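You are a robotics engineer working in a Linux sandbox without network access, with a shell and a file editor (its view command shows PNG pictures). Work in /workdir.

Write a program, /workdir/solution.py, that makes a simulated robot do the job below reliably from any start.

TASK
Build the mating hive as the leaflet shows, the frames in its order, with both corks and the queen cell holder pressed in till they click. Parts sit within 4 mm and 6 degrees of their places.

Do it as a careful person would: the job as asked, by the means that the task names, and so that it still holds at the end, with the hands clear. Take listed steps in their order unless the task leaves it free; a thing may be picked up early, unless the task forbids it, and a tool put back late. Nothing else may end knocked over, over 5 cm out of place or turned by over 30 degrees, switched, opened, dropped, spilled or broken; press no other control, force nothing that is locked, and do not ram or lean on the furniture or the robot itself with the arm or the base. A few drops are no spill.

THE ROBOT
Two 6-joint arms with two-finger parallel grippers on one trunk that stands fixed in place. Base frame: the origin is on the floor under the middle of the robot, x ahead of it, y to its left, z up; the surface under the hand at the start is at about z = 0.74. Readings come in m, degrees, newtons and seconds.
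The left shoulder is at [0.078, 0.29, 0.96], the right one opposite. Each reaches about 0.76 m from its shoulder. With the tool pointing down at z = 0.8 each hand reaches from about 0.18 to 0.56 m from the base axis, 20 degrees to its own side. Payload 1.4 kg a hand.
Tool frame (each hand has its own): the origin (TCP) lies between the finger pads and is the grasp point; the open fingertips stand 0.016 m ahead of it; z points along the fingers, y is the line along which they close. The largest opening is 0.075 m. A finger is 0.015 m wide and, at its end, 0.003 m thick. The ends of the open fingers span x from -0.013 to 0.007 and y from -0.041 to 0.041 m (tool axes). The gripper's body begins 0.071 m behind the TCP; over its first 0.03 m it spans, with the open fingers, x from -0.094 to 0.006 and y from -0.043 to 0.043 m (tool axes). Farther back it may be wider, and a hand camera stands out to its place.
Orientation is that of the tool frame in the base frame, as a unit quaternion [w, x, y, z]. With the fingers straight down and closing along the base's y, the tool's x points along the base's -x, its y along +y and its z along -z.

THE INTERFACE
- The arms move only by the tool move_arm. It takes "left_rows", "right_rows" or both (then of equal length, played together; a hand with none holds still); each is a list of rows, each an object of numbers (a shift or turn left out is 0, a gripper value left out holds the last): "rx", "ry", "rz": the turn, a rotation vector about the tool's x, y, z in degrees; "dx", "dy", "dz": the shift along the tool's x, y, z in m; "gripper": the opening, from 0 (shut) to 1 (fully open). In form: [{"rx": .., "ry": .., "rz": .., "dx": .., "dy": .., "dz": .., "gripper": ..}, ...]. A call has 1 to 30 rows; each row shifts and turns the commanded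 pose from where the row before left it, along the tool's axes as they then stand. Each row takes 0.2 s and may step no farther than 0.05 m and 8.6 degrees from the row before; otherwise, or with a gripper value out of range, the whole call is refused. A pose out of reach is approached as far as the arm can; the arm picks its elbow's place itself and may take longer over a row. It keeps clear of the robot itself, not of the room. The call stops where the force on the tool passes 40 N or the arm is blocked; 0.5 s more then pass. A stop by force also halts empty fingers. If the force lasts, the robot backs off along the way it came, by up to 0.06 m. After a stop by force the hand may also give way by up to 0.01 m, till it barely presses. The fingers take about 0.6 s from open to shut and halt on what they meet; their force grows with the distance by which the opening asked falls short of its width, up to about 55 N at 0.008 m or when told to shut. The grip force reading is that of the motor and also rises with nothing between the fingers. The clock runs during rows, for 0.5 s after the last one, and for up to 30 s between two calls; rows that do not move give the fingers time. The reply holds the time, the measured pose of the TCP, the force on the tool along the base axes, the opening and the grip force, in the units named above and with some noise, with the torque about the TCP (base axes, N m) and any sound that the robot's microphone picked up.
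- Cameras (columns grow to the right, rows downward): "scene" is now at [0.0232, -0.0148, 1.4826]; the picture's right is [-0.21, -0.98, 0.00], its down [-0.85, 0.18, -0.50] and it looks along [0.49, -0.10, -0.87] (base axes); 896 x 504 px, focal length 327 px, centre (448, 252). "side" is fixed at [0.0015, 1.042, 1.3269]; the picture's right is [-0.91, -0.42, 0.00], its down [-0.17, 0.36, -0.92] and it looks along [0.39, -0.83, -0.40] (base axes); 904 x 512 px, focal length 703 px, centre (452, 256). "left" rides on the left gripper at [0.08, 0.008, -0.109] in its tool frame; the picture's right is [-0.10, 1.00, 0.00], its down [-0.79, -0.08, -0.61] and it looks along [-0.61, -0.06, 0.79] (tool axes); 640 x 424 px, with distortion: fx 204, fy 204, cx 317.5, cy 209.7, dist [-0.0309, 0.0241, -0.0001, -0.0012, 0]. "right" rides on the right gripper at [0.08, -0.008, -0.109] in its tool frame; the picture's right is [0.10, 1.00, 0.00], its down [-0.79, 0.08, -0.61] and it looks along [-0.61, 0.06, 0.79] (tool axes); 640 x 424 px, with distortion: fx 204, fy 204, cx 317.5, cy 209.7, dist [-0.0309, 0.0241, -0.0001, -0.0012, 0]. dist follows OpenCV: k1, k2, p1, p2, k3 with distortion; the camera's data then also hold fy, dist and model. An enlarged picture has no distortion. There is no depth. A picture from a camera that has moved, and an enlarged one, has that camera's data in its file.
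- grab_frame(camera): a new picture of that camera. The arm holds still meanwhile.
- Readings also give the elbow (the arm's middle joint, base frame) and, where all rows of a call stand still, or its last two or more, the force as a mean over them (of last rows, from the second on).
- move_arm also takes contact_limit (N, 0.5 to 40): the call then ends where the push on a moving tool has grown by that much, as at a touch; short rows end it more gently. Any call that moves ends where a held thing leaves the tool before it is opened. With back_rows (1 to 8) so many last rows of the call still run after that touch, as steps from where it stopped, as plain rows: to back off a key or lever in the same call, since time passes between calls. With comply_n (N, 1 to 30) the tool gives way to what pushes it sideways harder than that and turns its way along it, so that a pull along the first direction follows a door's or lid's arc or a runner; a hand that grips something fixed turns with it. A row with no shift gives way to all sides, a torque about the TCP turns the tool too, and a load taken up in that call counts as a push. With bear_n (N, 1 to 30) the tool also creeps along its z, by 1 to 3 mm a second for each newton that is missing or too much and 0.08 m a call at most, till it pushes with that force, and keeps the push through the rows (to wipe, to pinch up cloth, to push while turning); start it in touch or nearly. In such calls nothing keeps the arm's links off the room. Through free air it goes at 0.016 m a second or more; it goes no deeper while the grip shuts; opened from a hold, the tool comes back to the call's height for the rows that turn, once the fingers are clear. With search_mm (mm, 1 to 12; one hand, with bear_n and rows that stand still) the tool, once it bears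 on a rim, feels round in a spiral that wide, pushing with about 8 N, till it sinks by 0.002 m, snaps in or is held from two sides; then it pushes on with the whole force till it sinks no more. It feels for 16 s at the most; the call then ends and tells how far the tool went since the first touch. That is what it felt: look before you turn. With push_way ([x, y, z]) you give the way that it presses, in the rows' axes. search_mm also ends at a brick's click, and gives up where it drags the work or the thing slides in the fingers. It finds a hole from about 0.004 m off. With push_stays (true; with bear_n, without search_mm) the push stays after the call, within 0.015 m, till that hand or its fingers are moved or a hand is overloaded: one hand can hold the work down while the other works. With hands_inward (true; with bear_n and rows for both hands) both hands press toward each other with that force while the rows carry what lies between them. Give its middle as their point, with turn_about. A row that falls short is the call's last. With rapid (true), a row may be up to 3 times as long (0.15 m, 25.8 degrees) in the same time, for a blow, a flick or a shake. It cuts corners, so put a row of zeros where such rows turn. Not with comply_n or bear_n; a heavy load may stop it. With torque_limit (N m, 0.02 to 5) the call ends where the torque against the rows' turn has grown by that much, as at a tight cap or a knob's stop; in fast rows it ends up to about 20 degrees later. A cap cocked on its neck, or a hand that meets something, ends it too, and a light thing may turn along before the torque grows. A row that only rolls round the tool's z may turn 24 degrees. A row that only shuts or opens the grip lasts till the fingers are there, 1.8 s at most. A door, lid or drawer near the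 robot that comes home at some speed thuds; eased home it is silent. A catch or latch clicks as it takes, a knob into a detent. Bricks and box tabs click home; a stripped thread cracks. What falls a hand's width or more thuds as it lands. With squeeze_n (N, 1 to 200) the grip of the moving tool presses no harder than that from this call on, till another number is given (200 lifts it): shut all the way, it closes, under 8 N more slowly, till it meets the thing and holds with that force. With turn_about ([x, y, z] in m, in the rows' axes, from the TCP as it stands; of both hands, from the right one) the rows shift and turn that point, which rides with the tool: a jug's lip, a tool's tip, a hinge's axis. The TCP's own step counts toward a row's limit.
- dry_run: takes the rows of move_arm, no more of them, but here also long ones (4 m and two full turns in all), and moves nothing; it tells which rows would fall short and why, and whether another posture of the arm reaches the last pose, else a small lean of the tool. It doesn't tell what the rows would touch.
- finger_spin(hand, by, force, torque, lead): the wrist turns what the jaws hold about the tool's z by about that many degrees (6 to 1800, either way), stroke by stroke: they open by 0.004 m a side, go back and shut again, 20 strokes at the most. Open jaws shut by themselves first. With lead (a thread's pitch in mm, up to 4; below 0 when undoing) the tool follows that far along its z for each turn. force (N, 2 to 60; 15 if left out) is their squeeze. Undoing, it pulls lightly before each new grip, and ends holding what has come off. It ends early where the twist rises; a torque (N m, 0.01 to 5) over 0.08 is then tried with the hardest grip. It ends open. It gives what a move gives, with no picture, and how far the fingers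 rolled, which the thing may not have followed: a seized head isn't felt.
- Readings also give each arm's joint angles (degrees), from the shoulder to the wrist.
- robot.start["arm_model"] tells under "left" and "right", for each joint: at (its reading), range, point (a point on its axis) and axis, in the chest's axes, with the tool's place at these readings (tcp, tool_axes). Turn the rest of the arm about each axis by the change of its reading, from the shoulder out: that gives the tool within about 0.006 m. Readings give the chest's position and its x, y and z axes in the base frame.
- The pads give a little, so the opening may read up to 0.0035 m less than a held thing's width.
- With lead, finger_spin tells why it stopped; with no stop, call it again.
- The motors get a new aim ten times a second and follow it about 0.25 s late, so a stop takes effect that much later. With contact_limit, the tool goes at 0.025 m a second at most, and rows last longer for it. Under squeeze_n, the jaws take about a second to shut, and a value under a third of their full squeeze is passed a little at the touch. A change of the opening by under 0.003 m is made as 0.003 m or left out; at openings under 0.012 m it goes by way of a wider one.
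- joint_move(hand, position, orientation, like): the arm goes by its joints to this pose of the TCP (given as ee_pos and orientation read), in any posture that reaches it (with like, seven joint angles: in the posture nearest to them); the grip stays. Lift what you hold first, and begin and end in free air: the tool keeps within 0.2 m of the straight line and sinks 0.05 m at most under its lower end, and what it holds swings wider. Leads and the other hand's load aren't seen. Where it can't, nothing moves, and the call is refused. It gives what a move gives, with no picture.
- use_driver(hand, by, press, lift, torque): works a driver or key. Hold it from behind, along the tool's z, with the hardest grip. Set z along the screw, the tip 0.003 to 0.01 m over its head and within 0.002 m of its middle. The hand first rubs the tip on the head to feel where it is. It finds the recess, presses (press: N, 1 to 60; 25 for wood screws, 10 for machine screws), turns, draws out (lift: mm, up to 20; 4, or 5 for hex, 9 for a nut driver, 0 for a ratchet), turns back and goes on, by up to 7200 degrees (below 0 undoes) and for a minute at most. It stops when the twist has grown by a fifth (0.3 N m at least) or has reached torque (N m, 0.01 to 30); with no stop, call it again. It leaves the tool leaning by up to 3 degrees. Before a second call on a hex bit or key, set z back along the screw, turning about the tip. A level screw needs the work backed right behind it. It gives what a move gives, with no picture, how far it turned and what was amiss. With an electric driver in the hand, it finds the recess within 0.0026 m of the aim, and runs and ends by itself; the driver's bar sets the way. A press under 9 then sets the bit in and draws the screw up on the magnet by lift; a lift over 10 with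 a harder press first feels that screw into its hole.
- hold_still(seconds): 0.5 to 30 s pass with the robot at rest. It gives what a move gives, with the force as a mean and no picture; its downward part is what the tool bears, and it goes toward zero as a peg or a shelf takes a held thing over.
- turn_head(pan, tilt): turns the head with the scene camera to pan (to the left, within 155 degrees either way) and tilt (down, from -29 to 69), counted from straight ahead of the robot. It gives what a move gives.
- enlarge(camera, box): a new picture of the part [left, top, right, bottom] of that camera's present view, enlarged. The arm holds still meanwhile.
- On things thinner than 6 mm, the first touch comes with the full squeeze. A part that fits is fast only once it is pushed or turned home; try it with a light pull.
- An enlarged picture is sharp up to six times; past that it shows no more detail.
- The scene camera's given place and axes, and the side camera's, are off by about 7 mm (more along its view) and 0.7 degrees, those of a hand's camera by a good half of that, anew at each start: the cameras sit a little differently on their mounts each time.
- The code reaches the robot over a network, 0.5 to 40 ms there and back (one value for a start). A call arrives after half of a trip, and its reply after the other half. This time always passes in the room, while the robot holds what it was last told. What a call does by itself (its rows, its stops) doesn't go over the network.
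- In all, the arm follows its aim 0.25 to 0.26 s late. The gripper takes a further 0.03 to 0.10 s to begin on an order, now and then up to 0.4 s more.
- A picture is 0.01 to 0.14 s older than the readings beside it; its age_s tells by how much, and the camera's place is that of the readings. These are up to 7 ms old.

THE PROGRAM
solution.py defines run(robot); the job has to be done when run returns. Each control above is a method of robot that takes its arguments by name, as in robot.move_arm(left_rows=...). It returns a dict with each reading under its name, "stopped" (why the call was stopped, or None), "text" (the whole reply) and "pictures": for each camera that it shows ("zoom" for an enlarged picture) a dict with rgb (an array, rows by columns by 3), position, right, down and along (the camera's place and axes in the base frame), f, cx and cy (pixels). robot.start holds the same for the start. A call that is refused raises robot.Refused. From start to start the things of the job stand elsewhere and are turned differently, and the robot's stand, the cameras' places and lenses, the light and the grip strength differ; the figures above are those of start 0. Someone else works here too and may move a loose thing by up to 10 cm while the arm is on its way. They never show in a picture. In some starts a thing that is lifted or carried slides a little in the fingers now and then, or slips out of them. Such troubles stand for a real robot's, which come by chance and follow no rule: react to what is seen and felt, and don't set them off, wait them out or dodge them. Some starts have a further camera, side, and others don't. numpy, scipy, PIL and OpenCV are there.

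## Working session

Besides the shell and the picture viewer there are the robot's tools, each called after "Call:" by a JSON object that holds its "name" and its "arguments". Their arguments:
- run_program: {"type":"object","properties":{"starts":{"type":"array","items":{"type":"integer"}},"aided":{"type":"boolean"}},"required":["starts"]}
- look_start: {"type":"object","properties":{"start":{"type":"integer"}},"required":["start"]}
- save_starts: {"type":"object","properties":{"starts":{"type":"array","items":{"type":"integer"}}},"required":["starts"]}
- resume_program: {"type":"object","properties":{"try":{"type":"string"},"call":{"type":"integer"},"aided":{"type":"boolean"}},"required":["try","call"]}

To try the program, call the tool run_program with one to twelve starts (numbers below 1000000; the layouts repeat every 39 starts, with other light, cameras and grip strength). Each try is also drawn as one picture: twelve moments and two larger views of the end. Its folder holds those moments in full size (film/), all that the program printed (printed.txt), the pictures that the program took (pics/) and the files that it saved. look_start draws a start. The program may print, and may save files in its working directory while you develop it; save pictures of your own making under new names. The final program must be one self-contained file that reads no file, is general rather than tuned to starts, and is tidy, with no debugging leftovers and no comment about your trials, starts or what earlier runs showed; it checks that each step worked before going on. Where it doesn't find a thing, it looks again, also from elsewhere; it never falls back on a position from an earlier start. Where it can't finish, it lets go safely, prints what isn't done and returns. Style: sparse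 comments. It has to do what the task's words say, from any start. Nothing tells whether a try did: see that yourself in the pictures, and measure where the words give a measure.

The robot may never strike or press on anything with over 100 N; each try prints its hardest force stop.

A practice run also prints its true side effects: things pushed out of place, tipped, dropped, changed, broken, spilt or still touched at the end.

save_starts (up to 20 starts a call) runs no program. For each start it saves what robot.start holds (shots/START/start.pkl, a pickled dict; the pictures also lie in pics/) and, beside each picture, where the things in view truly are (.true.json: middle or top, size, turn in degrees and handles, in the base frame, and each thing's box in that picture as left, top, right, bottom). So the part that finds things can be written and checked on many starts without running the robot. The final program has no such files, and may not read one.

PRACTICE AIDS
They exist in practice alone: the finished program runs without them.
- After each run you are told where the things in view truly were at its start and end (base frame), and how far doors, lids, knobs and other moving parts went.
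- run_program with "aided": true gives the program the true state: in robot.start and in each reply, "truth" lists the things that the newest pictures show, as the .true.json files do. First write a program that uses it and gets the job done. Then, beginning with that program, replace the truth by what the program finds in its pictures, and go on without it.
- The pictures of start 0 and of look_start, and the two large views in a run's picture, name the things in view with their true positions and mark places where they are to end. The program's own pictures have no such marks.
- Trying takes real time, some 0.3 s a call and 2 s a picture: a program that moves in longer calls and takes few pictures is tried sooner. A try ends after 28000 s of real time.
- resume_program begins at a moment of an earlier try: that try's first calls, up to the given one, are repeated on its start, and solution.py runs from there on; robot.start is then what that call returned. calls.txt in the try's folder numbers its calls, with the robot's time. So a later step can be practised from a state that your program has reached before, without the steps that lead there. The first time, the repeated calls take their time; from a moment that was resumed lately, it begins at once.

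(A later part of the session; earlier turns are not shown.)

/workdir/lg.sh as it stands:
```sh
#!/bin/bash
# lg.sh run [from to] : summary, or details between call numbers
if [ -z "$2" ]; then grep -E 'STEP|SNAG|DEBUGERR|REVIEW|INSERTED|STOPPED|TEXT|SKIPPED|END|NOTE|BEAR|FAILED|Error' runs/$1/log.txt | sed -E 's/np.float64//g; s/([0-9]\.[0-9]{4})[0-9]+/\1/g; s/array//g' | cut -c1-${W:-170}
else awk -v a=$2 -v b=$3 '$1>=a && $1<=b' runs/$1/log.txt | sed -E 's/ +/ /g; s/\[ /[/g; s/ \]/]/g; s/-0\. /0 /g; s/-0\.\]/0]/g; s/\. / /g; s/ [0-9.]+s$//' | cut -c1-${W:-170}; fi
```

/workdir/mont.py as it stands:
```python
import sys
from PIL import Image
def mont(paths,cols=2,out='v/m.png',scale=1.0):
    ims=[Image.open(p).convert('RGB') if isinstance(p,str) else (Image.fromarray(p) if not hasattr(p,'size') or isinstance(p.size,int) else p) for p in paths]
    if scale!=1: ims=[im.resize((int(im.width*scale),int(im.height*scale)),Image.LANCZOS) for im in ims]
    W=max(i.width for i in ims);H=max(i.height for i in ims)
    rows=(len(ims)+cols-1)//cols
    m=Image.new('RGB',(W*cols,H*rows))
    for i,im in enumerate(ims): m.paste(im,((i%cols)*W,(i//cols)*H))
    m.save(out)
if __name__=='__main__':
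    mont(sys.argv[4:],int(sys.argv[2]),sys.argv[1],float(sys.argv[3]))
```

```bash
cd /workdir; for s in 2 3 4 6 16; do echo == $s; W=150 ./lg.sh 015_start$s | awk '/STEP 14/{f=1} f' | grep -E 'STEP|SNAG|TEXT|BEAR|INSERTED cl|END|NOTE press' | sed -E 's/real.*//; s/\[.(step|_run|run|adv).*//' | cut -c1-110 | tr '\n' ';' ; echo; done
```

```text
== 2
 649 STEP 14 crown board ; 672 STEP 15 cork ; 693 NOTE press cork  [491.5 -59.2 869.5]; 701 BEAR {'bear_n': 30, 'push_way': [-0.1740, 0.0020, 0.9847]} ["right joints allow a turn about the tool's z; 703 STEP 16 cork ; 703 SNAG no way to get at the cork ; 737 NOTE press cork  [ 490.4 -225.5  870.5]; 744 BEAR {'bear_n': 30, 'push_way': [0.0006, 0.0059, 0.9999]} ["right joints allow a turn about the tool's z ; 746 STEP 17 holder ; 836 NOTE press holder  [ 492.5 -142.8  859.8]; 843 BEAR {'bear_n': 30, 'push_way': [0.0076, -0.0123, 0.9998]} ["right joints allow a turn about the tool's z; 845 STEP 18 roof ; 877 END ;
== 3
 755 STEP 14 crown board ; 778 STEP 15 cork ; 799 NOTE press cork  [447.2 -60.5 869. ]; 806 BEAR {'bear_n': 30, 'push_way': [0.0039, 0.0029, 0.9999]} ["right joints allow a turn about the tool's z ; 808 STEP 16 cork ; 834 NOTE press cork  [ 445.7 -229.1  869.4]; 842 BEAR {'bear_n': 30, 'push_way': [8.8385e-05, -0.0051, 0.9999]} ["right joints allow a turn about the tool; 844 STEP 17 holder ; 870 NOTE press holder  [ 447.3 -143.7  859.1]; 878 BEAR {'bear_n': 30, 'push_way': [0.0044, -0.0163, 0.9998]} ["right joints allow a turn about the tool's z; 880 STEP 18 roof ; 908 END ;
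== 4
 557 STEP 14 crown board ; 580 STEP 15 cork ; 602 NOTE press cork  [ 443.1 -166.   868.4]; 610 BEAR {'bear_n': 30, 'push_way': [0.0080, -0.0092, 0.9999]} ["right joints allow a turn about the tool's z; 612 STEP 16 cork ; 634 NOTE press cork  [ 442.2 -334.1  869.5]; 641 BEAR {'bear_n': 30, 'push_way': [0.0033, 0.0052, 0.9999]} ["right joints allow a turn about the tool's z ; 643 STEP 17 holder ; 697 NOTE press holder  [ 442.6 -251.6  859.2]; 708 BEAR {'bear_n': 30, 'push_way': [-0.0026, -0.0098, 0.9999]} ["right joints allow a turn about the tool's ; 710 STEP 18 roof ; 741 END ;
== 6
 836 STEP 14 crown board ; 863 STEP 15 cork ; 894 SNAG the cork does not go in ['<module>', 'run', 'step', 'advance', 'insert']; 907 SNAG the cork does not sit at its place ; 918 NOTE press cork  [ 534.1 -108.5  869.5]; 926 BEAR {'bear_n': 30, 'push_way': [0.3529, -0.0011, 0.9356]} ["right joints allow a turn about the tool's z; 928 STEP 16 cork ; 951 NOTE press cork  [ 539.4 -274.8  869.3]; 958 BEAR {'bear_n': 30, 'push_way': [-0.1740, -0.0038, 0.9847]} ["right joints allow a turn about the tool's ; 960 STEP 17 holder ; 984 NOTE press holder  [ 536.8 -191.1  859.3]; 992 BEAR {'bear_n': 30, 'push_way': [-0.1675, -0.0040, 0.9858]} ["right joints allow a turn about the tool's ; 994 STEP 18 roof ;1071 SNAG the roof does not sit at its place ;1087 TEXT right hand out of reach, approached as far as the arm can: row 20 (row 20: the arm can't take that p;1121 END ;
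== 16
 681 STEP 14 crown board ; 706 STEP 15 cork ; 730 NOTE press cork  [434.5 -60.3 868.8]; 738 BEAR {'bear_n': 30, 'push_way': [-0.0039, 0.0014, 0.9999]} ["right joints allow a turn about the tool's z; 740 STEP 16 cork ; 743 SNAG the cork is not where it was ; 784 NOTE press cork  [ 435.6 -227.8  868.3]; 792 BEAR {'bear_n': 30, 'push_way': [0.0058, 0.0003, 0.9999]} ["right joints allow a turn about the tool's z ; 794 STEP 17 holder ; 818 NOTE press holder  [ 432.7 -142.9  858.7]; 825 BEAR {'bear_n': 30, 'push_way': [-0.0017, 0.0081, 0.9999]} ["right joints allow a turn about the tool's z; 827 STEP 18 roof ; 857 END ;
```

```bash
cd /workdir; grep -c 'heard: snap' runs/015_start*/log.txt | tr '\n' ' '; echo; W=175 ./lg.sh 015_start10 857 975 | grep -v -E ' grip | go ' | cut -c1-150
```

```text
runs/015_start0/log.txt:0 runs/015_start1/log.txt:2 runs/015_start10/log.txt:3 runs/015_start14/log.txt:3 runs/015_start16/log.txt:3 runs/015_start18/log.txt:1 runs/015_start2/log.txt:3 runs/015_start3/log.txt:3 runs/015_start4/log.txt:3 runs/015_start5/log.txt:3 runs/015_start6/log.txt:3 runs/015_start9/log.txt:0 
 857 look r f513 arm[-0.4 1.2 0.5 0.1 -0.2 0.] m0.66 | holder 0.73/101 [0.4 0 -1.3 0.2 0.1 0]
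 857 STEP 18 roof real 2837s clock 1959
 857 PLAN roof right hand over 20.3 [0.3 0 62.4] y z [-0.5 0 -0.9] S [358.3 -76.9 911.7]
 857 PLAN roof right hand over 20.3 [0.3 0 62.4] y z [-0.5 0 -0.9] S [358.3 -76.9 911.7]
 860 look r f362 arm[1.9 2.4 -0.9 0.4 -0.1 0.3] m0.94 | roof 0.97/335 [-0.5 -0.1 -0.1 -0.1 0 -0.2]
 862 look r f362 arm[-0.9 -1.4 -0.3 0 0.2 -0.1] m0.98 | roof 1.00/316 [0 0.3 0 0 -0.1 0.1]
 863 glide r err [-1.1 -0.7 3.1 -0.5 0 -0.4] F [-1 -0.3 1.2]
 864 look r f362 arm[1.1 0.9 0.1 0 -0.2 0.1] m0.94 | roof 0.97/325 [-0.4 -0.3 0 0 0 -0.1]
 865 glide r err [-0.4 -0.8 2.9 -0.3 0.1 -0.4] F [-4.5 1.6 1.1]
 866 look r f362 arm[-0.1 0 -0.2 0 0 0.] m0.94 | roof 0.97/323 [0.1 0 0 0 0 -0.1]
 867 glide r err [-0.2 -0.3 2.2 -0.3 0 -0.2] F [-4.8 1.7 1.6]
 868 look r f362 arm[-0.1 -0.3 0.2 0 0 0] m0.95 | roof 0.98/323 [0.1 0.3 -0.1 0 0 0.1]
 870 glide r err [-2.4 1.8 -6.4 0.7 0.5 0.] F [0.3 -0.1 -4.1]
 871 look r f362 arm[0 0 0 0 0 0.] m0.93 | held 0.95/449 [-1.3 0.1 1.2 -0.2 -0.3 0.1]
 871 NOTE hand_over right 
 874 look r f362 arm[1 -0.7 -1.8 -0.2 -0.2 -0.2] m0.80 | held 0.82/448 [-0.1 0 -0.1 0 0 0]
 878 look l f210 arm[0 0.5 -1.5 0.2 0.1 0.1] m0.85 | roof 0.88/235 [-0.3 -1.1 0.4 -0.6 0.3 0]
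 880 look l f210 arm[-0.8 -0.4 -1.5 0.1 0.1 -0.1] m0.90 | roof 0.92/365 [0.2 0.1 1.6 -0.6 0.3 0.4]
 881 glide l err [-0.9 0 -0.6 0.2 -0.2 -0.1] F [-2.4 2 0.7]
 882 look l f210 arm[0 0 0 0 0 0.] m0.00 | roof 0.00/0 [0 0 0 0 0 0.]
 884 glide r err [0 0 0 0 0 0.] F [2.1 -1.2 -2.3]
 886 glide r err [1.3 2.3 2.9 1.5 -0.3 -0.2] F [-1.3 -0.5 -2.]
 889 look l f210 arm[0 0 0 0 0 0.] m0.00 | held 0.00/0 [0 0 0 0 0 0.]
 891 look l f210 arm[0 0 0 0 0 0.] m0.00 | hive 0.00/0 [0 0 0 0 0 0.] | held 0.00/0 [0 0 0 0 0 0]
 892 glide l err [0.9 -0.4 3.9 0 -0.4 0.] F [-5.9 4.1 -2.7]
 893 glide l err [0.7 -1.7 0.1 -0.2 -0.3 0.1] F [5.9 -3.5 -2.8]
 894 look l f210 arm[0 0 0 0 0 0.] m0.00 | hive 0.00/0 [0 0 0 0 0 0.] | held 0.00/0 [0 0 0 0 0 0.]
 895 glide l err [1.9 -0.5 2.3 -0.2 -0.4 0] F [5.1 -4.9 -2.3]
 896 look l f210 arm[0 0 0 0 0 0.] m0.00 | hive 0.00/0 [0 0 0 0 0 0.] | held 0.00/0 [0 0 0 0 0 0.]
 897 glide l err [0.3 -0.2 0.1 -0.2 -0.4 0.1] F [-3 1.8 -4.2]
 898 look l f210 arm[0 0 0 0 0 0.] m0.00 | hive 0.00/0 [0 0 0 0 0 0.] | held 0.00/0 [0 0 0 0 0 0.]
 900 look l f210 arm[0 0 0 0 0 0.] m0.00 | hive 0.00/0 [0 0 0 0 0 0.] | held 0.00/0 [0 0 0 0 0 0]
 901 glide l err [0.6 0.3 0.3 0.2 -0.1 0.2] F [6.2 -4.2 -2.]
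 902 look l f210 arm[0 0 0 0 0 0.] m0.00 | hive 0.00/0 [0 0 0 0 0 0.] | held 0.00/0 [0 0 0 0 0 0.]
 904 look l f210 arm[0 0 0 0 0 0.] m0.00 | hive 0.00/0 [0 0 0 0 0 0.] | held 0.00/0 [0 0 0 0 0 0]
 905 glide l err [-1.6 -1.6 8.4 -0.5 -0.1 -0.3] F [-6.2 4 1.3]
 906 look l f210 arm[0 0 0 0 0 0.] m0.00 | hive 0.00/0 [0 0 0 0 0 0.] | held 0.00/0 [0 0 0 0 0 0.]
 908 glide l err [-0.6 -1.6 8.6 -0.8 -0.3 -0.3] F [2.2 -1.6 2.4]
 909 look l f210 arm[0 0 0 0 0 0.] m0.00 | hive 0.00/0 [0 0 0 0 0 0.] | held 0.00/0 [0 0 0 0 0 0.]
 911 glide l err [-0.4 -1.4 9.1 -1 -0.4 -0.2] F [6.1 -3.3 2.7]
 912 look l f210 arm[0 0 0 0 0 0.] m0.00 | hive 0.00/0 [0 0 0 0 0 0.] | held 0.00/0 [0 0 0 0 0 0.]
 914 glide l err [-1.2 -1.2 8.8 -1.1 -0.5 -0.2] F [5 -2.5 3.2]
 915 look l f210 arm[0 0 0 0 0 0.] m0.00 | hive 0.00/0 [0 0 0 0 0 0.] | held 0.00/0 [0 0 0 0 0 0]
 917 glide l err [-0.8 -1.1 8.8 -0.7 -0.4 -0.3] F [3 -1.2 2.8]
 918 look l f210 arm[0 0 0 0 0 0.] m0.00 | hive 0.00/0 [0 0 0 0 0 0.] | held 0.00/0 [0 0 0 0 0 0]
 920 glide l err [-0.8 -0.8 8.5 -0.8 -0.5 -0.2] F [-2.1 1.5 2.5]
 921 look l f210 arm[0 0 0 0 0 0.] m0.00 | hive 0.00/0 [0 0 0 0 0 0.] | held 0.00/0 [0 0 0 0 0 0.]
 923 glide l err [-1.5 -1.7 9.1 -1 -0.4 -0.4] F [3.9 -2.7 3.3]
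 924 look l f210 arm[0 0 0 0 0 0.] m0.00 | hive 0.00/0 [0 0 0 0 0 0.] | held 0.00/0 [0 0 0 0 0 0.]
 926 glide l err [-1.4 -2.1 8.9 -0.9 -0.4 -0.3] F [5.4 -2.2 3.]
 927 look l f210 arm[0 0 0 0 0 0.] m0.00 | hive 0.00/0 [0 0 0 0 0 0.] | held 0.00/0 [0 0 0 0 0 0]
 928 glide l err [-0.3 -0.5 2.1 -0.2 0 -0.1] F [3.3 -2.5 -2.7]
 930 glide l err [-2.1 -0.9 3.3 -0.6 0.2 -0.6] F [5.1 -3.6 0.2]
 930 before confirm [-1.3 -3.8 7.6 -1.1 -0.5 -0.4]
 931 look l f210 arm[-1.7 -1.9 -0.5 0 -0.1 -0.3] m0.82 | roof 0.84/346 [0.5 -0.7 1.9 -0.7 0.2 0.3]
 931 SNAG the roof does not sit at its place ['run', 'step', 'advance', 'insert', 'confirm']
 931 RECOVER
 933 glide l err [0.3 -0.7 4.2 -0.8 -0.4 -0.5] F [6.6 -2.2 -1.4]
 943 NOTE search [] missing []
 943 REVIEW missing [] [('roof', array([529.4, -194.2, 899.2])), ('crown board', array([529.2, -192.7, 869.9])), ('hive', array([529.1, -206.9, 804.4]
 943 PLAN roof right place 12.7 [-39.8 0 62.4] y z [-0.5 0 -0.9] S [529.6 -192.8 858.3]
 947 look r f388 arm[-1.2 -0.3 1.6 -0.2 -0.6 -0.1] m0.82 | roof 0.87/318 [2.5 0.4 -3.7 1 -0.5 0.7]
 949 look r f388 arm[-0.2 2 0.1 0 0.1 0.1] m0.82 | roof 0.86/318 [0 -0.1 0 0.1 0.1 0.]
 950 glide r err [0 0 -0.4 0.3 0.4 0.2] F [-0.2 -0.3 -1.]
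 951 look r f372 arm[0.1 -2 0.6 -0.1 0 -0.2] m0.82 | roof 0.83/317 [0 0.1 0 0.1 0.1 0]
 953 glide r err [0.9 0.3 -1.1 -0.1 0.2 0.2] F [-5.4 0.1 -3.1]
 954 look r f366 arm[0.3 -0.5 0.1 0 0 -0.1] m0.81 | held 0.84/436 [1.1 0 -0.7 -0.4 -0.1 -0.1]
 956 look r f370 arm[-0.7 1.2 -0.3 0 0.1 0.2] m0.81 | hive 0.00/0 [0 0 0 0 0 0.] | held 0.86/437 [-0.1 0 -0.1 0 0 0]
 957 glide r err [-0.3 0.5 -0.4 -0.5 0.1 -0.1] F [5.5 -0.3 -1.2]
 958 glide r err [0.2 0.8 -0.7 -0.1 0 -0.2] F [6.2 0.2 -1.2]
 959 look r f370 arm[-0.1 0 0.1 -0.2 -0.1 0] m0.82 | hive 0.00/0 [0 0 0 0 0 0.] | held 0.85/437 [0 0 0.1 0 0 0]
 961 look r f370 arm[-0.1 0.4 0 0 0 0.1] m0.80 | hive 0.00/0 [0 0 0 0 0 0.] | held 0.84/437 [-0.1 0.1 -0.1 0.3 1.9 0.]
 962 glide r err [0.2 0.6 1.6 0 -0.2 0.2] F [-1.7 -0.8 -3.]
 963 look r f379 arm[0 -0.1 0.5 0 0 -0.1] m0.82 | hive 0.00/0 [0 0 0 0 0 0.] | held 0.85/436 [-0.1 -0.1 -0.1 0 0.1 0.]
 965 look r f379 arm[0.1 -0.2 0.3 -0.1 0 0] m0.83 | hive 0.00/0 [0 0 0 0 0 0.] | held 0.85/435 [0 0.1 0.1 0.4 1.2 0.]
 966 glide r err [0.5 0.1 0.9 0.1 -0.2 0.1] F [-3.8 0.3 -2.3]
 967 look r f384 arm[0 0.3 0.3 0 -0.1 0.1] m0.83 | hive 0.00/0 [0 0 0 0 0 0.] | held 0.86/436 [-0.1 -0.1 -0.2 -0.1 0.1 0.]
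 970 look r f384 arm[0.1 -0.1 1.3 -0.1 -0.1 0] m0.81 | hive 0.00/0 [0 0 0 0 0 0.] | held 0.85/431 [0.4 0.1 0.2 0.1 -0.1 -0.1]
 971 glide r err [0.9 -0.3 1.2 -0.2 -0.1 -0.1] F [-4.6 -0.5 -2.7]
 972 look r f385 arm[0.1 -0.9 -0.9 -0.1 0.1 -0.1] m0.82 | hive 0.00/0 [0 0 0 0 0 0.] | held 0.86/434 [-0.2 -0.1 -0.1 0 0 0.]
 975 look r f384 arm[0.1 0.4 1.5 0 -0.2 0.1] m0.84 | hive 0.00/0 [0 0 0 0 0 0.] | held 0.87/436 [0.3 0 -0.3 0 0.2 0]
 975 RECOVER
```

```bash
cd /workdir; python3 mont.py v/m.jpg 3 0.5 runs/015_start10/o0857.jpg runs/015_start10/o0878.jpg runs/015_start10/o0891.jpg runs/015_start10/o0931.jpg runs/015_start10/o0947.jpg runs/015_start10/o0959.jpg; cat src/c_shapes.py | sed -n 1,121p
```

```text
BOTH = (1, -1)


def span(s, a, b):
    return s * a, s * b


def hive_shape():
    solids = [block(280, 144, (0, 24), 'oak'), block((140, 168), 100, (8, 24), 'yellow')]
    for sx, sy in itertools.product(BOTH, BOTH):
        for xs, ys in (((115, 136), (48, 68)), ((110, 115), (62.6, 68)), ((110, 115), (42, 51.4)),
                       ((115, 119.4), (42, 48)), ((130.6, 136), (42, 48))):
            solids.append(block(span(sx, *xs), span(sy, *ys), (24, 128), 'oak'))
    return Shape(solids)


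def board(xs, high, paint):
    """An upright board with a tapered foot."""
    (a, b), rings = xs, ((1.6, 0), (0, 3), (0, high))
    return Solid([(x, y, z) for d, z in rings for x in (a + d, b - d) for y in (d - 5, 5 - d)], paint)


def side_shape():
    solids = [board((-114, 114), 80, 'white')]
    for k in range(-4, 5):
        a, b = max(28 * k - 8.2, -114), min(28 * k + 8.2, 114)
        solids.append(slab([(a, 80), (b, 80), (b, 89.6), (b - 1.7, 92), (a + 1.7, 92), (a, 89.6)], 10, 'white'))
    return Shape(solids)


def end_shape(paint, half, low, high):
    solids = [block(95, 10, (high, 92), paint)] + ([board((-47.5, 47.5), low, paint)] if low else [])
    for s in BOTH:
        xs = sorted(span(s, half, 47.5))
        solids += [block(xs, 10, (low, high), paint) if low else board(xs, high, paint),
                   block(span(s, 18.8, 24), (-9.6, -5), (0, 36), 'steel'), block(span(s, 14, 24), (-12.4, -9.6), (0, 36), 'steel')]
    return Shape(solids)


def slide_shape(paint, holes):
    plate = slab([(s * x, z) for x, z in ((16, 0), (18, 2), (18, 62)) for s in BOTH], 3, paint)
    return Shape([plate, block(13.8, (-18.5, -1.5), (46, 62), paint)], [bore(*hole, 3) for hole in holes])


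def frame_shape(paint, body):
    return Shape([block(span(s, 51, 62), 10, (68, 80), paint) for s in BOTH] + body)


def comb_frame(paint, comb, thick):
    return frame_shape(paint, [block(102, 15, (68, 80), paint), block(88, 14.8, (0, 6), 'pine'), block(76, thick, (6, 68), comb)]
                       + [block(span(s, 38, 44), 14.8, (6, 68), 'pine') for s in BOTH])


def feeder_shape():
    return frame_shape('green', [block(78, 14, (0, 3), 'green')] + [
        b for s in BOTH for b in (block(span(s, 42, 51), 15, (68, 80), 'green'), block(84, span(s, 7, 10), (0, 80), 'green'),
                                  block(span(s, 39, 42), 14, (0, 80), 'green'))])


def rack_shape():
    solids = [block(128, 296, (0, 6.5), 'pine')]
    for s in BOTH:
        solids += [block(span(s, 52, 62), 296, (67, 80), 'pine')]
        solids += [block(span(s, 52, 62), span(t, 133, 148), (6.5, 67), 'pine') for t in BOTH]
        solids += [block(span(s, 52, 62), (36 * k - 9, 36 * k + 9), (80, 84), 'pine') for k in range(-3, 4)]
    return Shape(solids)


def stand_shape():
    solids = [block(243, (-26.5, 118), (0, 8), 'pine')]
    for s, t in itertools.product(BOTH, BOTH):
        solids += [block((62 * s + 31 * u, 62 * s + 45 * u), span(t, 5.8, 11.8), (8, 30), 'oak') for u in BOTH]
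        solids += [block(span(s, 63, 77), (y + 5.8 * t, y + 11.8 * t), (8, 30), 'oak') for y in (50, 98)]
    return Shape(solids)


def tray_shape():
    solids = [block(235, 44, (0, 8), 'pine'), block((-117.5, -67.5), 44, (8, 28), 'pine')]
    solids += [block((x - 16, x + 16), span(s, 1.8, 9), (8, 32), 'pine') for x in (40.5, 94.5) for s in BOTH]
    return Shape(solids, [peg(-92.5, 0, ((14.2, 27), (14.2, 28.05)), 'hole')])


def crown_shape():
    solids = [block(218, 124, (0, 6), 'pine')]
    for s in BOTH:
        solids += [block(span(s, 109, 130), 82, (0, 6), 'pine'), peg(42 * s, 0, ((13.6, 6), (13.6, 22)), 'knob'),
                   peg(42 * s, 0, ((18, 22), (18, 27)), 'knob')]
    return Shape(solids, [peg(x, 0, ((d, 1), (d, 6.05)), 'hole') for x, d in ((-84, 16), (0, 13.7), (84, 16))])


def roof_shape():
    return Shape([beam([(0, 53), (0, 48), (83 * s, 23), (83 * s, 18)], (-149, 149), 'slate') for s in BOTH]
                 + [block(297, 20, (48, 72), 'ridge'),
                    beam([(-78, 0), (78, 0), (78, 19), (0, 48), (-78, 19)], (-144, 144), 'ridge')])


def cork_shape():
    return Shape([peg(0, 0, ((14, 0), (14, 5.8)), 'cork'), peg(0, 0, ((24, 5.8), (24, 20.8)), 'cork')])


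def holder_shape():
    return Shape([peg(0, 0, ((21.6, 0), (21.6, 15.4)), 'orange'), peg(0, 0, ((12, -5.6), (12, 0)), 'orange'),
                  peg(0, 0, ((9.7, -5.6), (8, -18.6), (3, -23)), 'cell')])


def leaflet_shape():
    return Shape([beam([(0, 4), (1, 3), (146, 267), (145, 268)], (-210, 210), 'paper')])


SHAPES = {
    'hive': hive_shape(), 'rack': rack_shape(), 'stand': stand_shape(), 'tray': tray_shape(), 'leaflet': leaflet_shape(),
    'side wall': side_shape(), 'entrance wall': end_shape('yellow', 13, 0, 8), 'vent wall': end_shape('green', 11, 14, 40),
    'entrance slide': slide_shape('scarlet', [(-6, 5, 7), (6, 5, 7)]), 'feeder': feeder_shape(),
    'vent slide': slide_shape('blue', itertools.product((-7, 0, 7), (18.5, 26.5, 34.5), [3])),
    'honey frame': comb_frame('yellow', 'wax', 18), 'dark frame': comb_frame('red', 'comb', 18),
    'wax frame': comb_frame('white', 'wax', 3),
    'dummy': frame_shape('blue', [block(102, 15, (68, 80), 'blue'), block(88, 8.6, (0, 68), 'blue')]),
    'crown board': crown_shape(), 'cork': cork_shape(), 'holder': holder_shape(), 'roof': roof_shape(),
}
```

View /workdir/v/m.jpg

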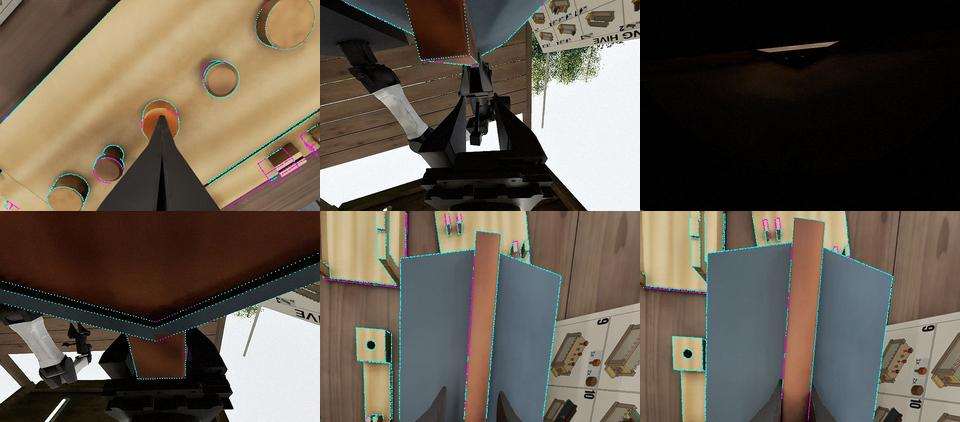

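```bash
cd /workdir; W=150 ./lg.sh 015_start6 994 1121 | grep -E 'PLAN|SNAG|NOTE|REVIEW|confirm|TEXT' | cut -c1-150; echo; W=150 ./lg.sh 015_start5 | awk '/STEP 18/{f=1} f' | cut -c1-140 | head -50; grep -n -E 'DEPTH|GATE' src/f_world.py | head
```

```text
 994 PLAN roof NONE [0, 0]
 994 PLAN roof NONE [0, 0]
 994 NOTE shove roof [619.1 -577.2 776.4]
 994 NOTE slide push 42.86908419174811 right [-12.4 -44.1 0 0 0 6.6]
1013 NOTE search [] missing []
1013 REVIEW missing [] [('roof', array([615.2, -615.7, 776.4]))]
1013 PLAN roof NONE [0, 0]
1013 PLAN roof right hand over 32.1 [16.5 0 60.] y z [-0.9 0 -0.5] S [323.7 56 1040.6]
1028 NOTE hand_over right 
1070 before confirm [3.6 0 3.7 -0.3 -0.1 0.5]
1071 SNAG the roof does not sit at its place ['run', 'step', 'advance', 'insert', 'confirm']
1084 NOTE search [] missing []
1084 REVIEW missing [] [('hive', array([533.4, -201.4, 804.])), ('side wall', array([476 , -189.2, 810.])), ('side wall', array([590 , -185.6, 810.]))
1084 PLAN roof left place 23.4 [-23.9 0 63.] y z [1 0 -0.3] S [533 -187.4 858.]
1084 PLAN roof right place 15.0 [-59.8 0 62.4] y z [-0.5 0 -0.9] S [533 -187.4 858.]
1087 TEXT right hand out of reach, approached as far as the arm can: row 20 (row 20: the arm can't take that pose from this posture; short by 0.008 m 
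1118 before confirm [2.3 -0.6 1.8 -0.2 -0.9 0.4]
1119 NOTE finish

 806 STEP 18 roof real 2895s clock 1860
 806 NOTE shove roof   [ 659.1 -718.2  776. ]
 806 NOTE slide push 72.8017 right [ 44.5  79.6   0.   -0.   -0.  -19.2]
 826 NOTE search [('roof', ([ 715.9, -655.4,  776.8]), ([-0., -0.,  1.]), np.True_)] missing []
 826 REVIEW missing [] [('roof', ([ 715.9, -655.4,  776.8]))]
 826 NOTE shove roof   [ 715.9 -655.4  776.8]
 826 NOTE slide push 54.7065 right [ 61.1  65.8   0.    0.   -0.  -20.8]
 846 NOTE search [('roof', ([ 780.9, -616.8,  776.4]), ([0., 0., 1.]), np.True_)] missing []
 846 REVIEW missing [] [('roof', ([ 780.9, -616.8,  776.4]))]
 846 NOTE shove roof   [ 780.9 -616.8  776.4]
 846 NOTE slide push 56.4092 right [ 47.2  28.4   0.   -0.    0.  -18. ]
 866 NOTE search [] missing []
 866 REVIEW missing [] [('roof', ([ 828.2, -598.7,  776.4]))]
 866 NOTE shove roof   [ 828.2 -598.7  776.4]
 866 NOTE slide None inf None False
 866 SNAG no way to get at the roof ['_run_code', '<module>', 'run', 'step', 'advance']
 873 NOTE search [] missing []
 873 REVIEW missing [] []
 873 NOTE shove roof   [ 828.2 -598.7  776.4]
 873 NOTE slide None inf None False
 873 SNAG no way to get at the roof ['_run_code', '<module>', 'run', 'step', 'advance']
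 880 NOTE search [] missing []
 880 REVIEW missing [] []
 880 NOTE shove roof   [ 828.2 -598.7  776.4]
 880 NOTE slide None inf None False
 880 SNAG no way to get at the roof ['_run_code', '<module>', 'run', 'step', 'advance']
 887 NOTE search [] missing []
 887 REVIEW missing [] []
 887 NOTE shove roof   [ 828.2 -598.7  776.4]
 887 NOTE slide None inf None False
 887 SNAG no way to get at the roof ['_run_code', '<module>', 'run', 'step', 'advance']
 894 NOTE search [] missing []
 894 REVIEW missing [] []
 894 NOTE shove roof   [ 828.2 -598.7  776.4]
 894 NOTE slide None inf None False
 894 SNAG no way to get at the roof ['_run_code', '<module>', 'run', 'step', 'advance']
 901 NOTE search [] missing []
 901 REVIEW missing [] []
 901 NOTE shove roof   [ 828.2 -598.7  776.4]
 901 NOTE slide None inf None False
 901 SNAG no way to get at the roof ['_run_code', '<module>', 'run', 'step', 'advance']
 908 NOTE search [] missing []
 908 REVIEW missing [] []
 908 NOTE shove roof   [ 828.2 -598.7  776.4]
 908 NOTE slide None inf None False
 908 SNAG no way to get at the roof ['_run_code', '<module>', 'run', 'step', 'advance']
 915 NOTE search [] missing []
 915 REVIEW missing [] []
 915 NOTE shove roof   [ 828.2 -598.7  776.4]
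 915 NOTE slide None inf None False
17:DEPTH = {'side wall': 104, 'vent wall': 104, 'entrance wall': 104, 'vent slide': 36, 'entrance slide': 36, 'crown board': 12,
19:GATE = {'holder': 6, 'roof': 10, **dict.fromkeys(BAR_PAINT, 12)}
31:    return [Z * (DEPTH[name] + 8) * s * MM for s in ((0.5, 1) if DEPTH[name] > 30 else (1,))]
44:    if thing.name not in DEPTH:
175:                if base.name in DEPTH:
```

```bash
cd /workdir; cat src/f_world.py
```

```text
# ---------------------------------------------------------------- the job and the things on the table

FRAME_ORDER = ['feeder', 'honey frame', 'dark frame', 'dark frame', 'dark frame', 'honey frame', 'wax frame', 'dummy']
BAR_PAINT = {'feeder': 'green', 'honey frame': 'yellow', 'dark frame': 'red', 'wax frame': 'white', 'dummy': 'blue'}
ENTRANCE, VENT, CROWN = at(125, 0, 24) @ turn(Z, 90), at(-125, 0, 24) @ turn(Z, -90), at(0, 0, 116)

# The leaflet's steps: each part and its place in the hive, whose x points to the landing board.
STEPS = ([('side wall', at(0, 57, 24)), ('side wall', at(0, -57, 24)), ('vent wall', VENT), ('entrance wall', ENTRANCE),
          ('vent slide', VENT @ at(0, -7.2, 0)), ('entrance slide', ENTRANCE @ at(0, -7.2, 0))]
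         + [(name, at(28 * k - 98, 0, 36) @ turn(Z, 90)) for k, name in enumerate(FRAME_ORDER)]
         + [('crown board', CROWN), ('cork', CROWN @ at(-84, 0, 0.2)), ('cork', CROWN @ at(84, 0, 0.2)),
            ('holder', CROWN @ at(0, 0, 6)), ('roof', at(0, 0, 118))])

# How far above its place a part is clear of what guides it (mm), and the turns that leave it the same.
DEPTH = {'side wall': 104, 'vent wall': 104, 'entrance wall': 104, 'vent slide': 36, 'entrance slide': 36, 'crown board': 12,
         'cork': 6, 'holder': 23, 'roof': 25, **dict.fromkeys(BAR_PAINT, 80)}
GATE = {'holder': 6, 'roof': 10, **dict.fromkeys(BAR_PAINT, 12)}
PRESSED, ROUND = ('cork', 'holder'), ('cork', 'holder', 'crown board')
PARENT = {'vent slide': 'vent wall', 'entrance slide': 'entrance wall', 'cork': 'crown board', 'holder': 'crown board'}
TURNS = {'side wall': 2, 'crown board': 2, 'roof': 2, 'cork': 12, 'holder': 12, **dict.fromkeys(BAR_PAINT, 2)}


def alike(name, T):
    n = TURNS.get(name, 1)
    return [T @ turn(Z, 360 * k / n) for k in range(n)]


def way_in(name):
    return [Z * (DEPTH[name] + 8) * s * MM for s in ((0.5, 1) if DEPTH[name] > 30 else (1,))]


def way_out(thing):
    lift = 84 if thing.base and thing.base.name == 'rack' else 30
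    return way_in(thing.name) if thing.base and thing.base.name == 'hive' else [Z * lift * MM]


def slack(thing):
    """The ways in which a thing may be off from where it is thought to be."""
    if thing.base is not None:
        play = {'stand': ((2.5, 0.6, 0.1), (1.2, 0.1, 0.4)), 'rack': ((1.5, 2, 0.2), (1.5, 0.1, 1))}
        return leeway(*play.get(thing.base.name, ((0.6, 0.6, 0.2 if thing.home else 2), (0.4, 0.4, 0.3))), thing.T)
    if thing.name not in DEPTH:
        return leeway((2.5, 2.5, 0.2), (0.03, 0.03, 0.7))
    level = thing.T[2, 2] > 0.999 and thing.sure
    return leeway((3, 3, 0.3), (0.2, 0.2, 1.5)) if level else leeway((3, 3, 1.5), (4, 4, 4))


RACK_SLOTS = [at(0, 36 * k - 126, 12) for k in range(8)]
STAND_SLOTS = [('side wall', at(0, 50, 8)), ('side wall', at(0, 98, 8)), ('entrance wall', at(62, 0, 8)), ('vent wall', at(-62, 0, 8))]
ANY_FRAME = frame_shape('any', [block(102, 15, (68, 80), 'any'), block(88, 14, (0, 68), 'comb')])
TOP_BAR = {name: frame_shape(paint, [block(102, 20 if name == 'feeder' else 15, (68, 80), paint)]) for name, paint in BAR_PAINT.items()}
WALL = Shape([block((0, 1000), (-300, 0), (1690, 1700), 'black')])
PLATFORM = Shape([block((-150, 164), 910, (800, 857), 'grey')])

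FLAT = [Y, -Y]
SLIDE_RESTS = [(0, 1, .4), (0, 1, -.1), -Y, X, -X, (.8, .6, .2), (-.8, .6, .2)]
RESTS = {'entrance slide': SLIDE_RESTS, 'vent slide': SLIDE_RESTS, 'holder': [(1, 0, .2)], 'cork': [Z, X]}


def rests(name, fallen=False):
    """The ways in which a thing may lie on the table."""
    ups = RESTS.get(name, [Z])
    if fallen and ('wall' in name or name in BAR_PAINT):
        ups = [Z] + FLAT
    if fallen and name in PRESSED:
        ups = ups + [-Z]
    return [[Thing(name, SHAPES[name], lying(SHAPES[name], up))] for up in ups]


def filled(name, content):
    return [[Thing(name, SHAPES[name], np.eye(4))] + [Thing(n, SHAPES.get(n, ANY_FRAME), T) for n, T in content]]


def upright(T, z=None):
    return pose((T[0, 3], T[1, 3], T[2, 3] if z is None else z), turn(Z, yaw_of(T)))


def grounded(view, T):
    """The pose moved along the line of sight till it stands on the table."""
    eye = view.T[:3, 3]
    return pose(eye + (T[:3, 3] - eye) * (TABLE_Z - eye[2]) / (T[2, 3] - eye[2]), upright(T))


class World:
    """What is known of the things on the table."""

    def __init__(self):
        self.things, self.site, self.platform = [], None, Thing('platform', PLATFORM, np.eye(4))
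        self.level, self.table = np.eye(4), np.zeros((0, 2))

    def __getitem__(self, name):
        return next((t for t in self.things if t.name == name), None)

    def known(self, but=()):
        return [t for t in self.things if t.T is not None and t not in but]

    def place(self, local):
        """Where a place in the hive will be once the hive stands at its site."""
        return (self['hive'].T if self.site is None else self.site) @ local

    def room(self, but=(), step=None):
        """The room as it is, or as it will be when the step with that part's name begins."""
        things = self.known(but)
        if step is not None:
            done = list(itertools.takewhile(lambda s: s[0] != step, STEPS))
            done.append(('hive', np.eye(4)))
            things = [t for t in things if t.name not in dict(done)] + [Thing(n, SHAPES[n], self.place(T)) for n, T in done]
        edge = min([-0.7] + [t.corners[:, 1].min() for t in self.known()]) - 0.02
        return Room(things + [Thing('wall', WALL, pose(Y * edge))], self.platform.T)

    def top(self):
        """The sides of the part of the table that has been seen, bare or with things on it."""
        self.table = np.vstack([self.table] + [t.corners[:, :2] for t in self.known() if t.centre[2] < 0.82 and t.sure])
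        hull = ConvexHull(self.table)
        self.table = self.table[hull.vertices]
        return hull.equations

    def family(self, thing):
        base = thing.base or thing
        return [base] + [t for t in self.known() if t.base is base]

    def add(self, things):
        for t in things[1:]:
            t.base = things[0]
        things[0].stood = things[0].T
        self.things += things

    def survey(self, view):
        """Finds the big things in a picture of the whole table and levels the camera by them."""
        colours = Colours(view, [self.platform])
        facing = lambda x: np.sin(x[:, 2]) < -0.85
        for groups, allowed, least in ((rests('roof'), anywhere, 0.6), (rests('crown board'), anywhere, 0.6), (rests('hive'), anywhere, 0.6),
                                       (filled('stand', STAND_SLOTS), anywhere, 0.65), (rests('leaflet'), facing, 0.3),
                                       (filled('rack', [('', T) for T in RACK_SLOTS]), anywhere, 0.5)):
            if self[groups[0][0].name] is None:
                merit, things = find(colours, groups, self.known() + [self.platform], allowed, good=least + 0.4)
                if merit > least:
                    self.add(self.read_rack(colours, things[0]) if things[0].name == 'rack' else things)
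            colours.cover(self.known())
        bases = [t for t in self.known() if t.base is None]
        for base in bases:
            self.move(base, grounded(view, base.T))
        for wide, slack in ((True, 3), (False, 3), (False, 2)):
            unknowns = [Unknown([view], view.T[:3, 3], leeway((0, 0, 7), (0.5, 0.5, 0)))]
            unknowns += [Unknown(self.family(b), b.centre, leeway((slack, slack, 0), (0, 0, 0.5))) for b in bases]
            fit([view], [t for t in self.known() if t.name != 'leaflet'], [self.platform], unknowns, 120, wide)
        for base in bases:
            base.stood = base.T
        self.level = inv(view.told) @ view.T
        fit([view], [self.platform], self.known(), [Unknown([self.platform], PLATFORM.high * (1, 0, 1), leeway((6.5, 0, 0), (0, 0, 0.7)))])
        if abs(self.platform.T[0, 3]) > 0.014:
            self.platform.T = np.eye(4)
        grid = np.stack(np.meshgrid(np.arange(0.16, 0.8, 0.005), np.arange(-0.76, 0.5, 0.005), [TABLE_Z]), -1)[:, :, 0]
        wood = ndimage.median_filter((colours.like(0) * colours.open).ravel()[colours.index(grid)], 5) > 0.25
        ours = np.all(grid[..., :2] @ self.top()[:, :2].T + self.top()[:, 2] < 0, -1)
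        table = ndimage.binary_propagation(ours, mask=ours | ndimage.binary_opening(wood | ours, np.ones((7, 7))))
        self.table = np.vstack([self.table, grid[ndimage.binary_erosion(table, np.ones((3, 3)), 4), :2]])

    def review(self, view):
        """Checks the known things against a new picture of the whole table, and finds again what has moved."""
        def fits(kin, ways):
            before = [t.T for t in kin]
            shares = fit([view], kin, self.known(kin) + [self.platform], [Unknown(kin, kin[0].centre, ways)], 200, tries=2)
            good = merit_of(shares) > 0.55 or sum(n for _, n in shares.values()) < 20 and kin[0].sure
            if not good or gap(before[0], kin[0].T)[0] < 3 * MM:
                for t, T in zip(kin, before):
                    t.T = T
            return good

        for base in [t for t in self.known() if t.base is None and t.name != 'leaflet']:
            kin = self.family(base)
            if not fits(kin, leeway((4, 4, 0), (0, 0, 2))):
                if base.name in DEPTH:
                    self.things.remove(base)
                else:
                    self.trace(view, base, [self.platform])
        for part in [t for t in self.known() if t.base is not None and not t.sure]:
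            part.sure = fits([part], leeway((2, 1, 1), (1, 1, 1), part.T))
            if not part.sure:
                self.things.remove(part)
        self.search(view, fallen=True)

    def trace(self, view, base, hiders):
        """Looks for a thing, with all that it holds, near where it was."""
        kin = self.family(base)
        origin, hiders = inv(upright(base.T, TABLE_Z)), self.known(kin) + hiders
        merit, found = find(Colours(view, hiders), [[Thing(t.name, t.shape, origin @ t.T) for t in kin]], hiders, around(base.centre, 0.15))
        if merit > 0.6:
            self.move(base, grounded(view, found[0].T))
            base.stood = base.T if gap(base.T, base.stood)[0] > 0.052 else base.stood
        return merit > 0.6

    def move(self, base, T):
        M = T @ inv(base.T)
        for t in self.family(base):
            t.T = M @ t.T

    @staticmethod
    def read_rack(colours, rack):
        """Tells the frames in the rack by the paint of their top bars, and which slots are empty."""
        like = np.zeros((len(RACK_SLOTS), len(FRAME_ORDER)))
        for k, slot in enumerate(RACK_SLOTS):
            bar = colours.index(carry(rack.T @ slot, [(x * MM, 0, 0.08) for x in range(-48, 49, 2)]))
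            like[k] = [np.percentile(colours.like(PAINTS.index(BAR_PAINT[name])).ravel()[bar], 70) for name in FRAME_ORDER]
        things = [rack]
        for k, n in zip(*linear_sum_assignment(-np.log(like + 0.003))):
            frame = Thing(FRAME_ORDER[n], SHAPES[FRAME_ORDER[n]], rack.T @ RACK_SLOTS[k])
            bar = Thing('bar', TOP_BAR[frame.name], frame.T)
            if merit_of(fit([colours.view], [bar], [rack], [Unknown([bar], bar.centre, leeway((1.5, 1.5, 0), (0, 0, 1)))], 200)) > 0.25:
                things.append(frame)
        return things

    def missing(self):
        names = [name for name, _ in STEPS] + ['tray']
        for t in self.known():
            if t.name in names:
                names.remove(t.name)
        return names

    def search(self, view, hiders=(), fallen=False, least=0.5):
        """Looks in a picture for the loose parts that aren't known yet, and takes the plainest first."""
        hiders = [self.platform] + list(hiders)
        colours = Colours(view, self.known() + hiders)
        found = {}
        while self.missing():
            for name in self.missing():
                if name not in found:
                    lean = 10 if 'slide' in name else 0.5 if name == 'tray' else 4 if name in PRESSED or fallen else 0.5
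                    found[name] = find(colours, rests(name, fallen), self.known() + hiders, anywhere, lean)
            merit, things = found.pop(max(self.missing(), key=lambda n: found[n][0]))
            if merit < least:
                break
            thing = things[0]
            thing.sure, thing.T = merit > 0.72, Room(self.known()).settled(thing, view.T[:3, 3])
            self.add(things)
            colours.cover(things)
            found = {n: f for n, f in found.items() if f[1] is None
                     or np.linalg.norm(f[1][0].centre - thing.centre) > thing.shape.radius + f[1][0].shape.radius}

    def nooks(self, eye):
        """Spots on the table where a part may lie, those that can't be seen from eye first."""
        spots = np.array(list(itertools.product(np.arange(0.15, 0.76, 0.016), np.arange(-0.8, 0.5, 0.016), [TABLE_Z + 0.008])))
        top, room = self.top(), self.room()
        spots = spots[np.all(spots[:, :2] @ top[:, :2].T + top[:, 2] < 0.06, 1) & room.over(spots[:, None], 1)]
        return spots, np.where(room.shows(eye, spots + 0.006 * unit(eye - spots.mean(0)) * (-1, -1, 0)), 0.02, 1)
```

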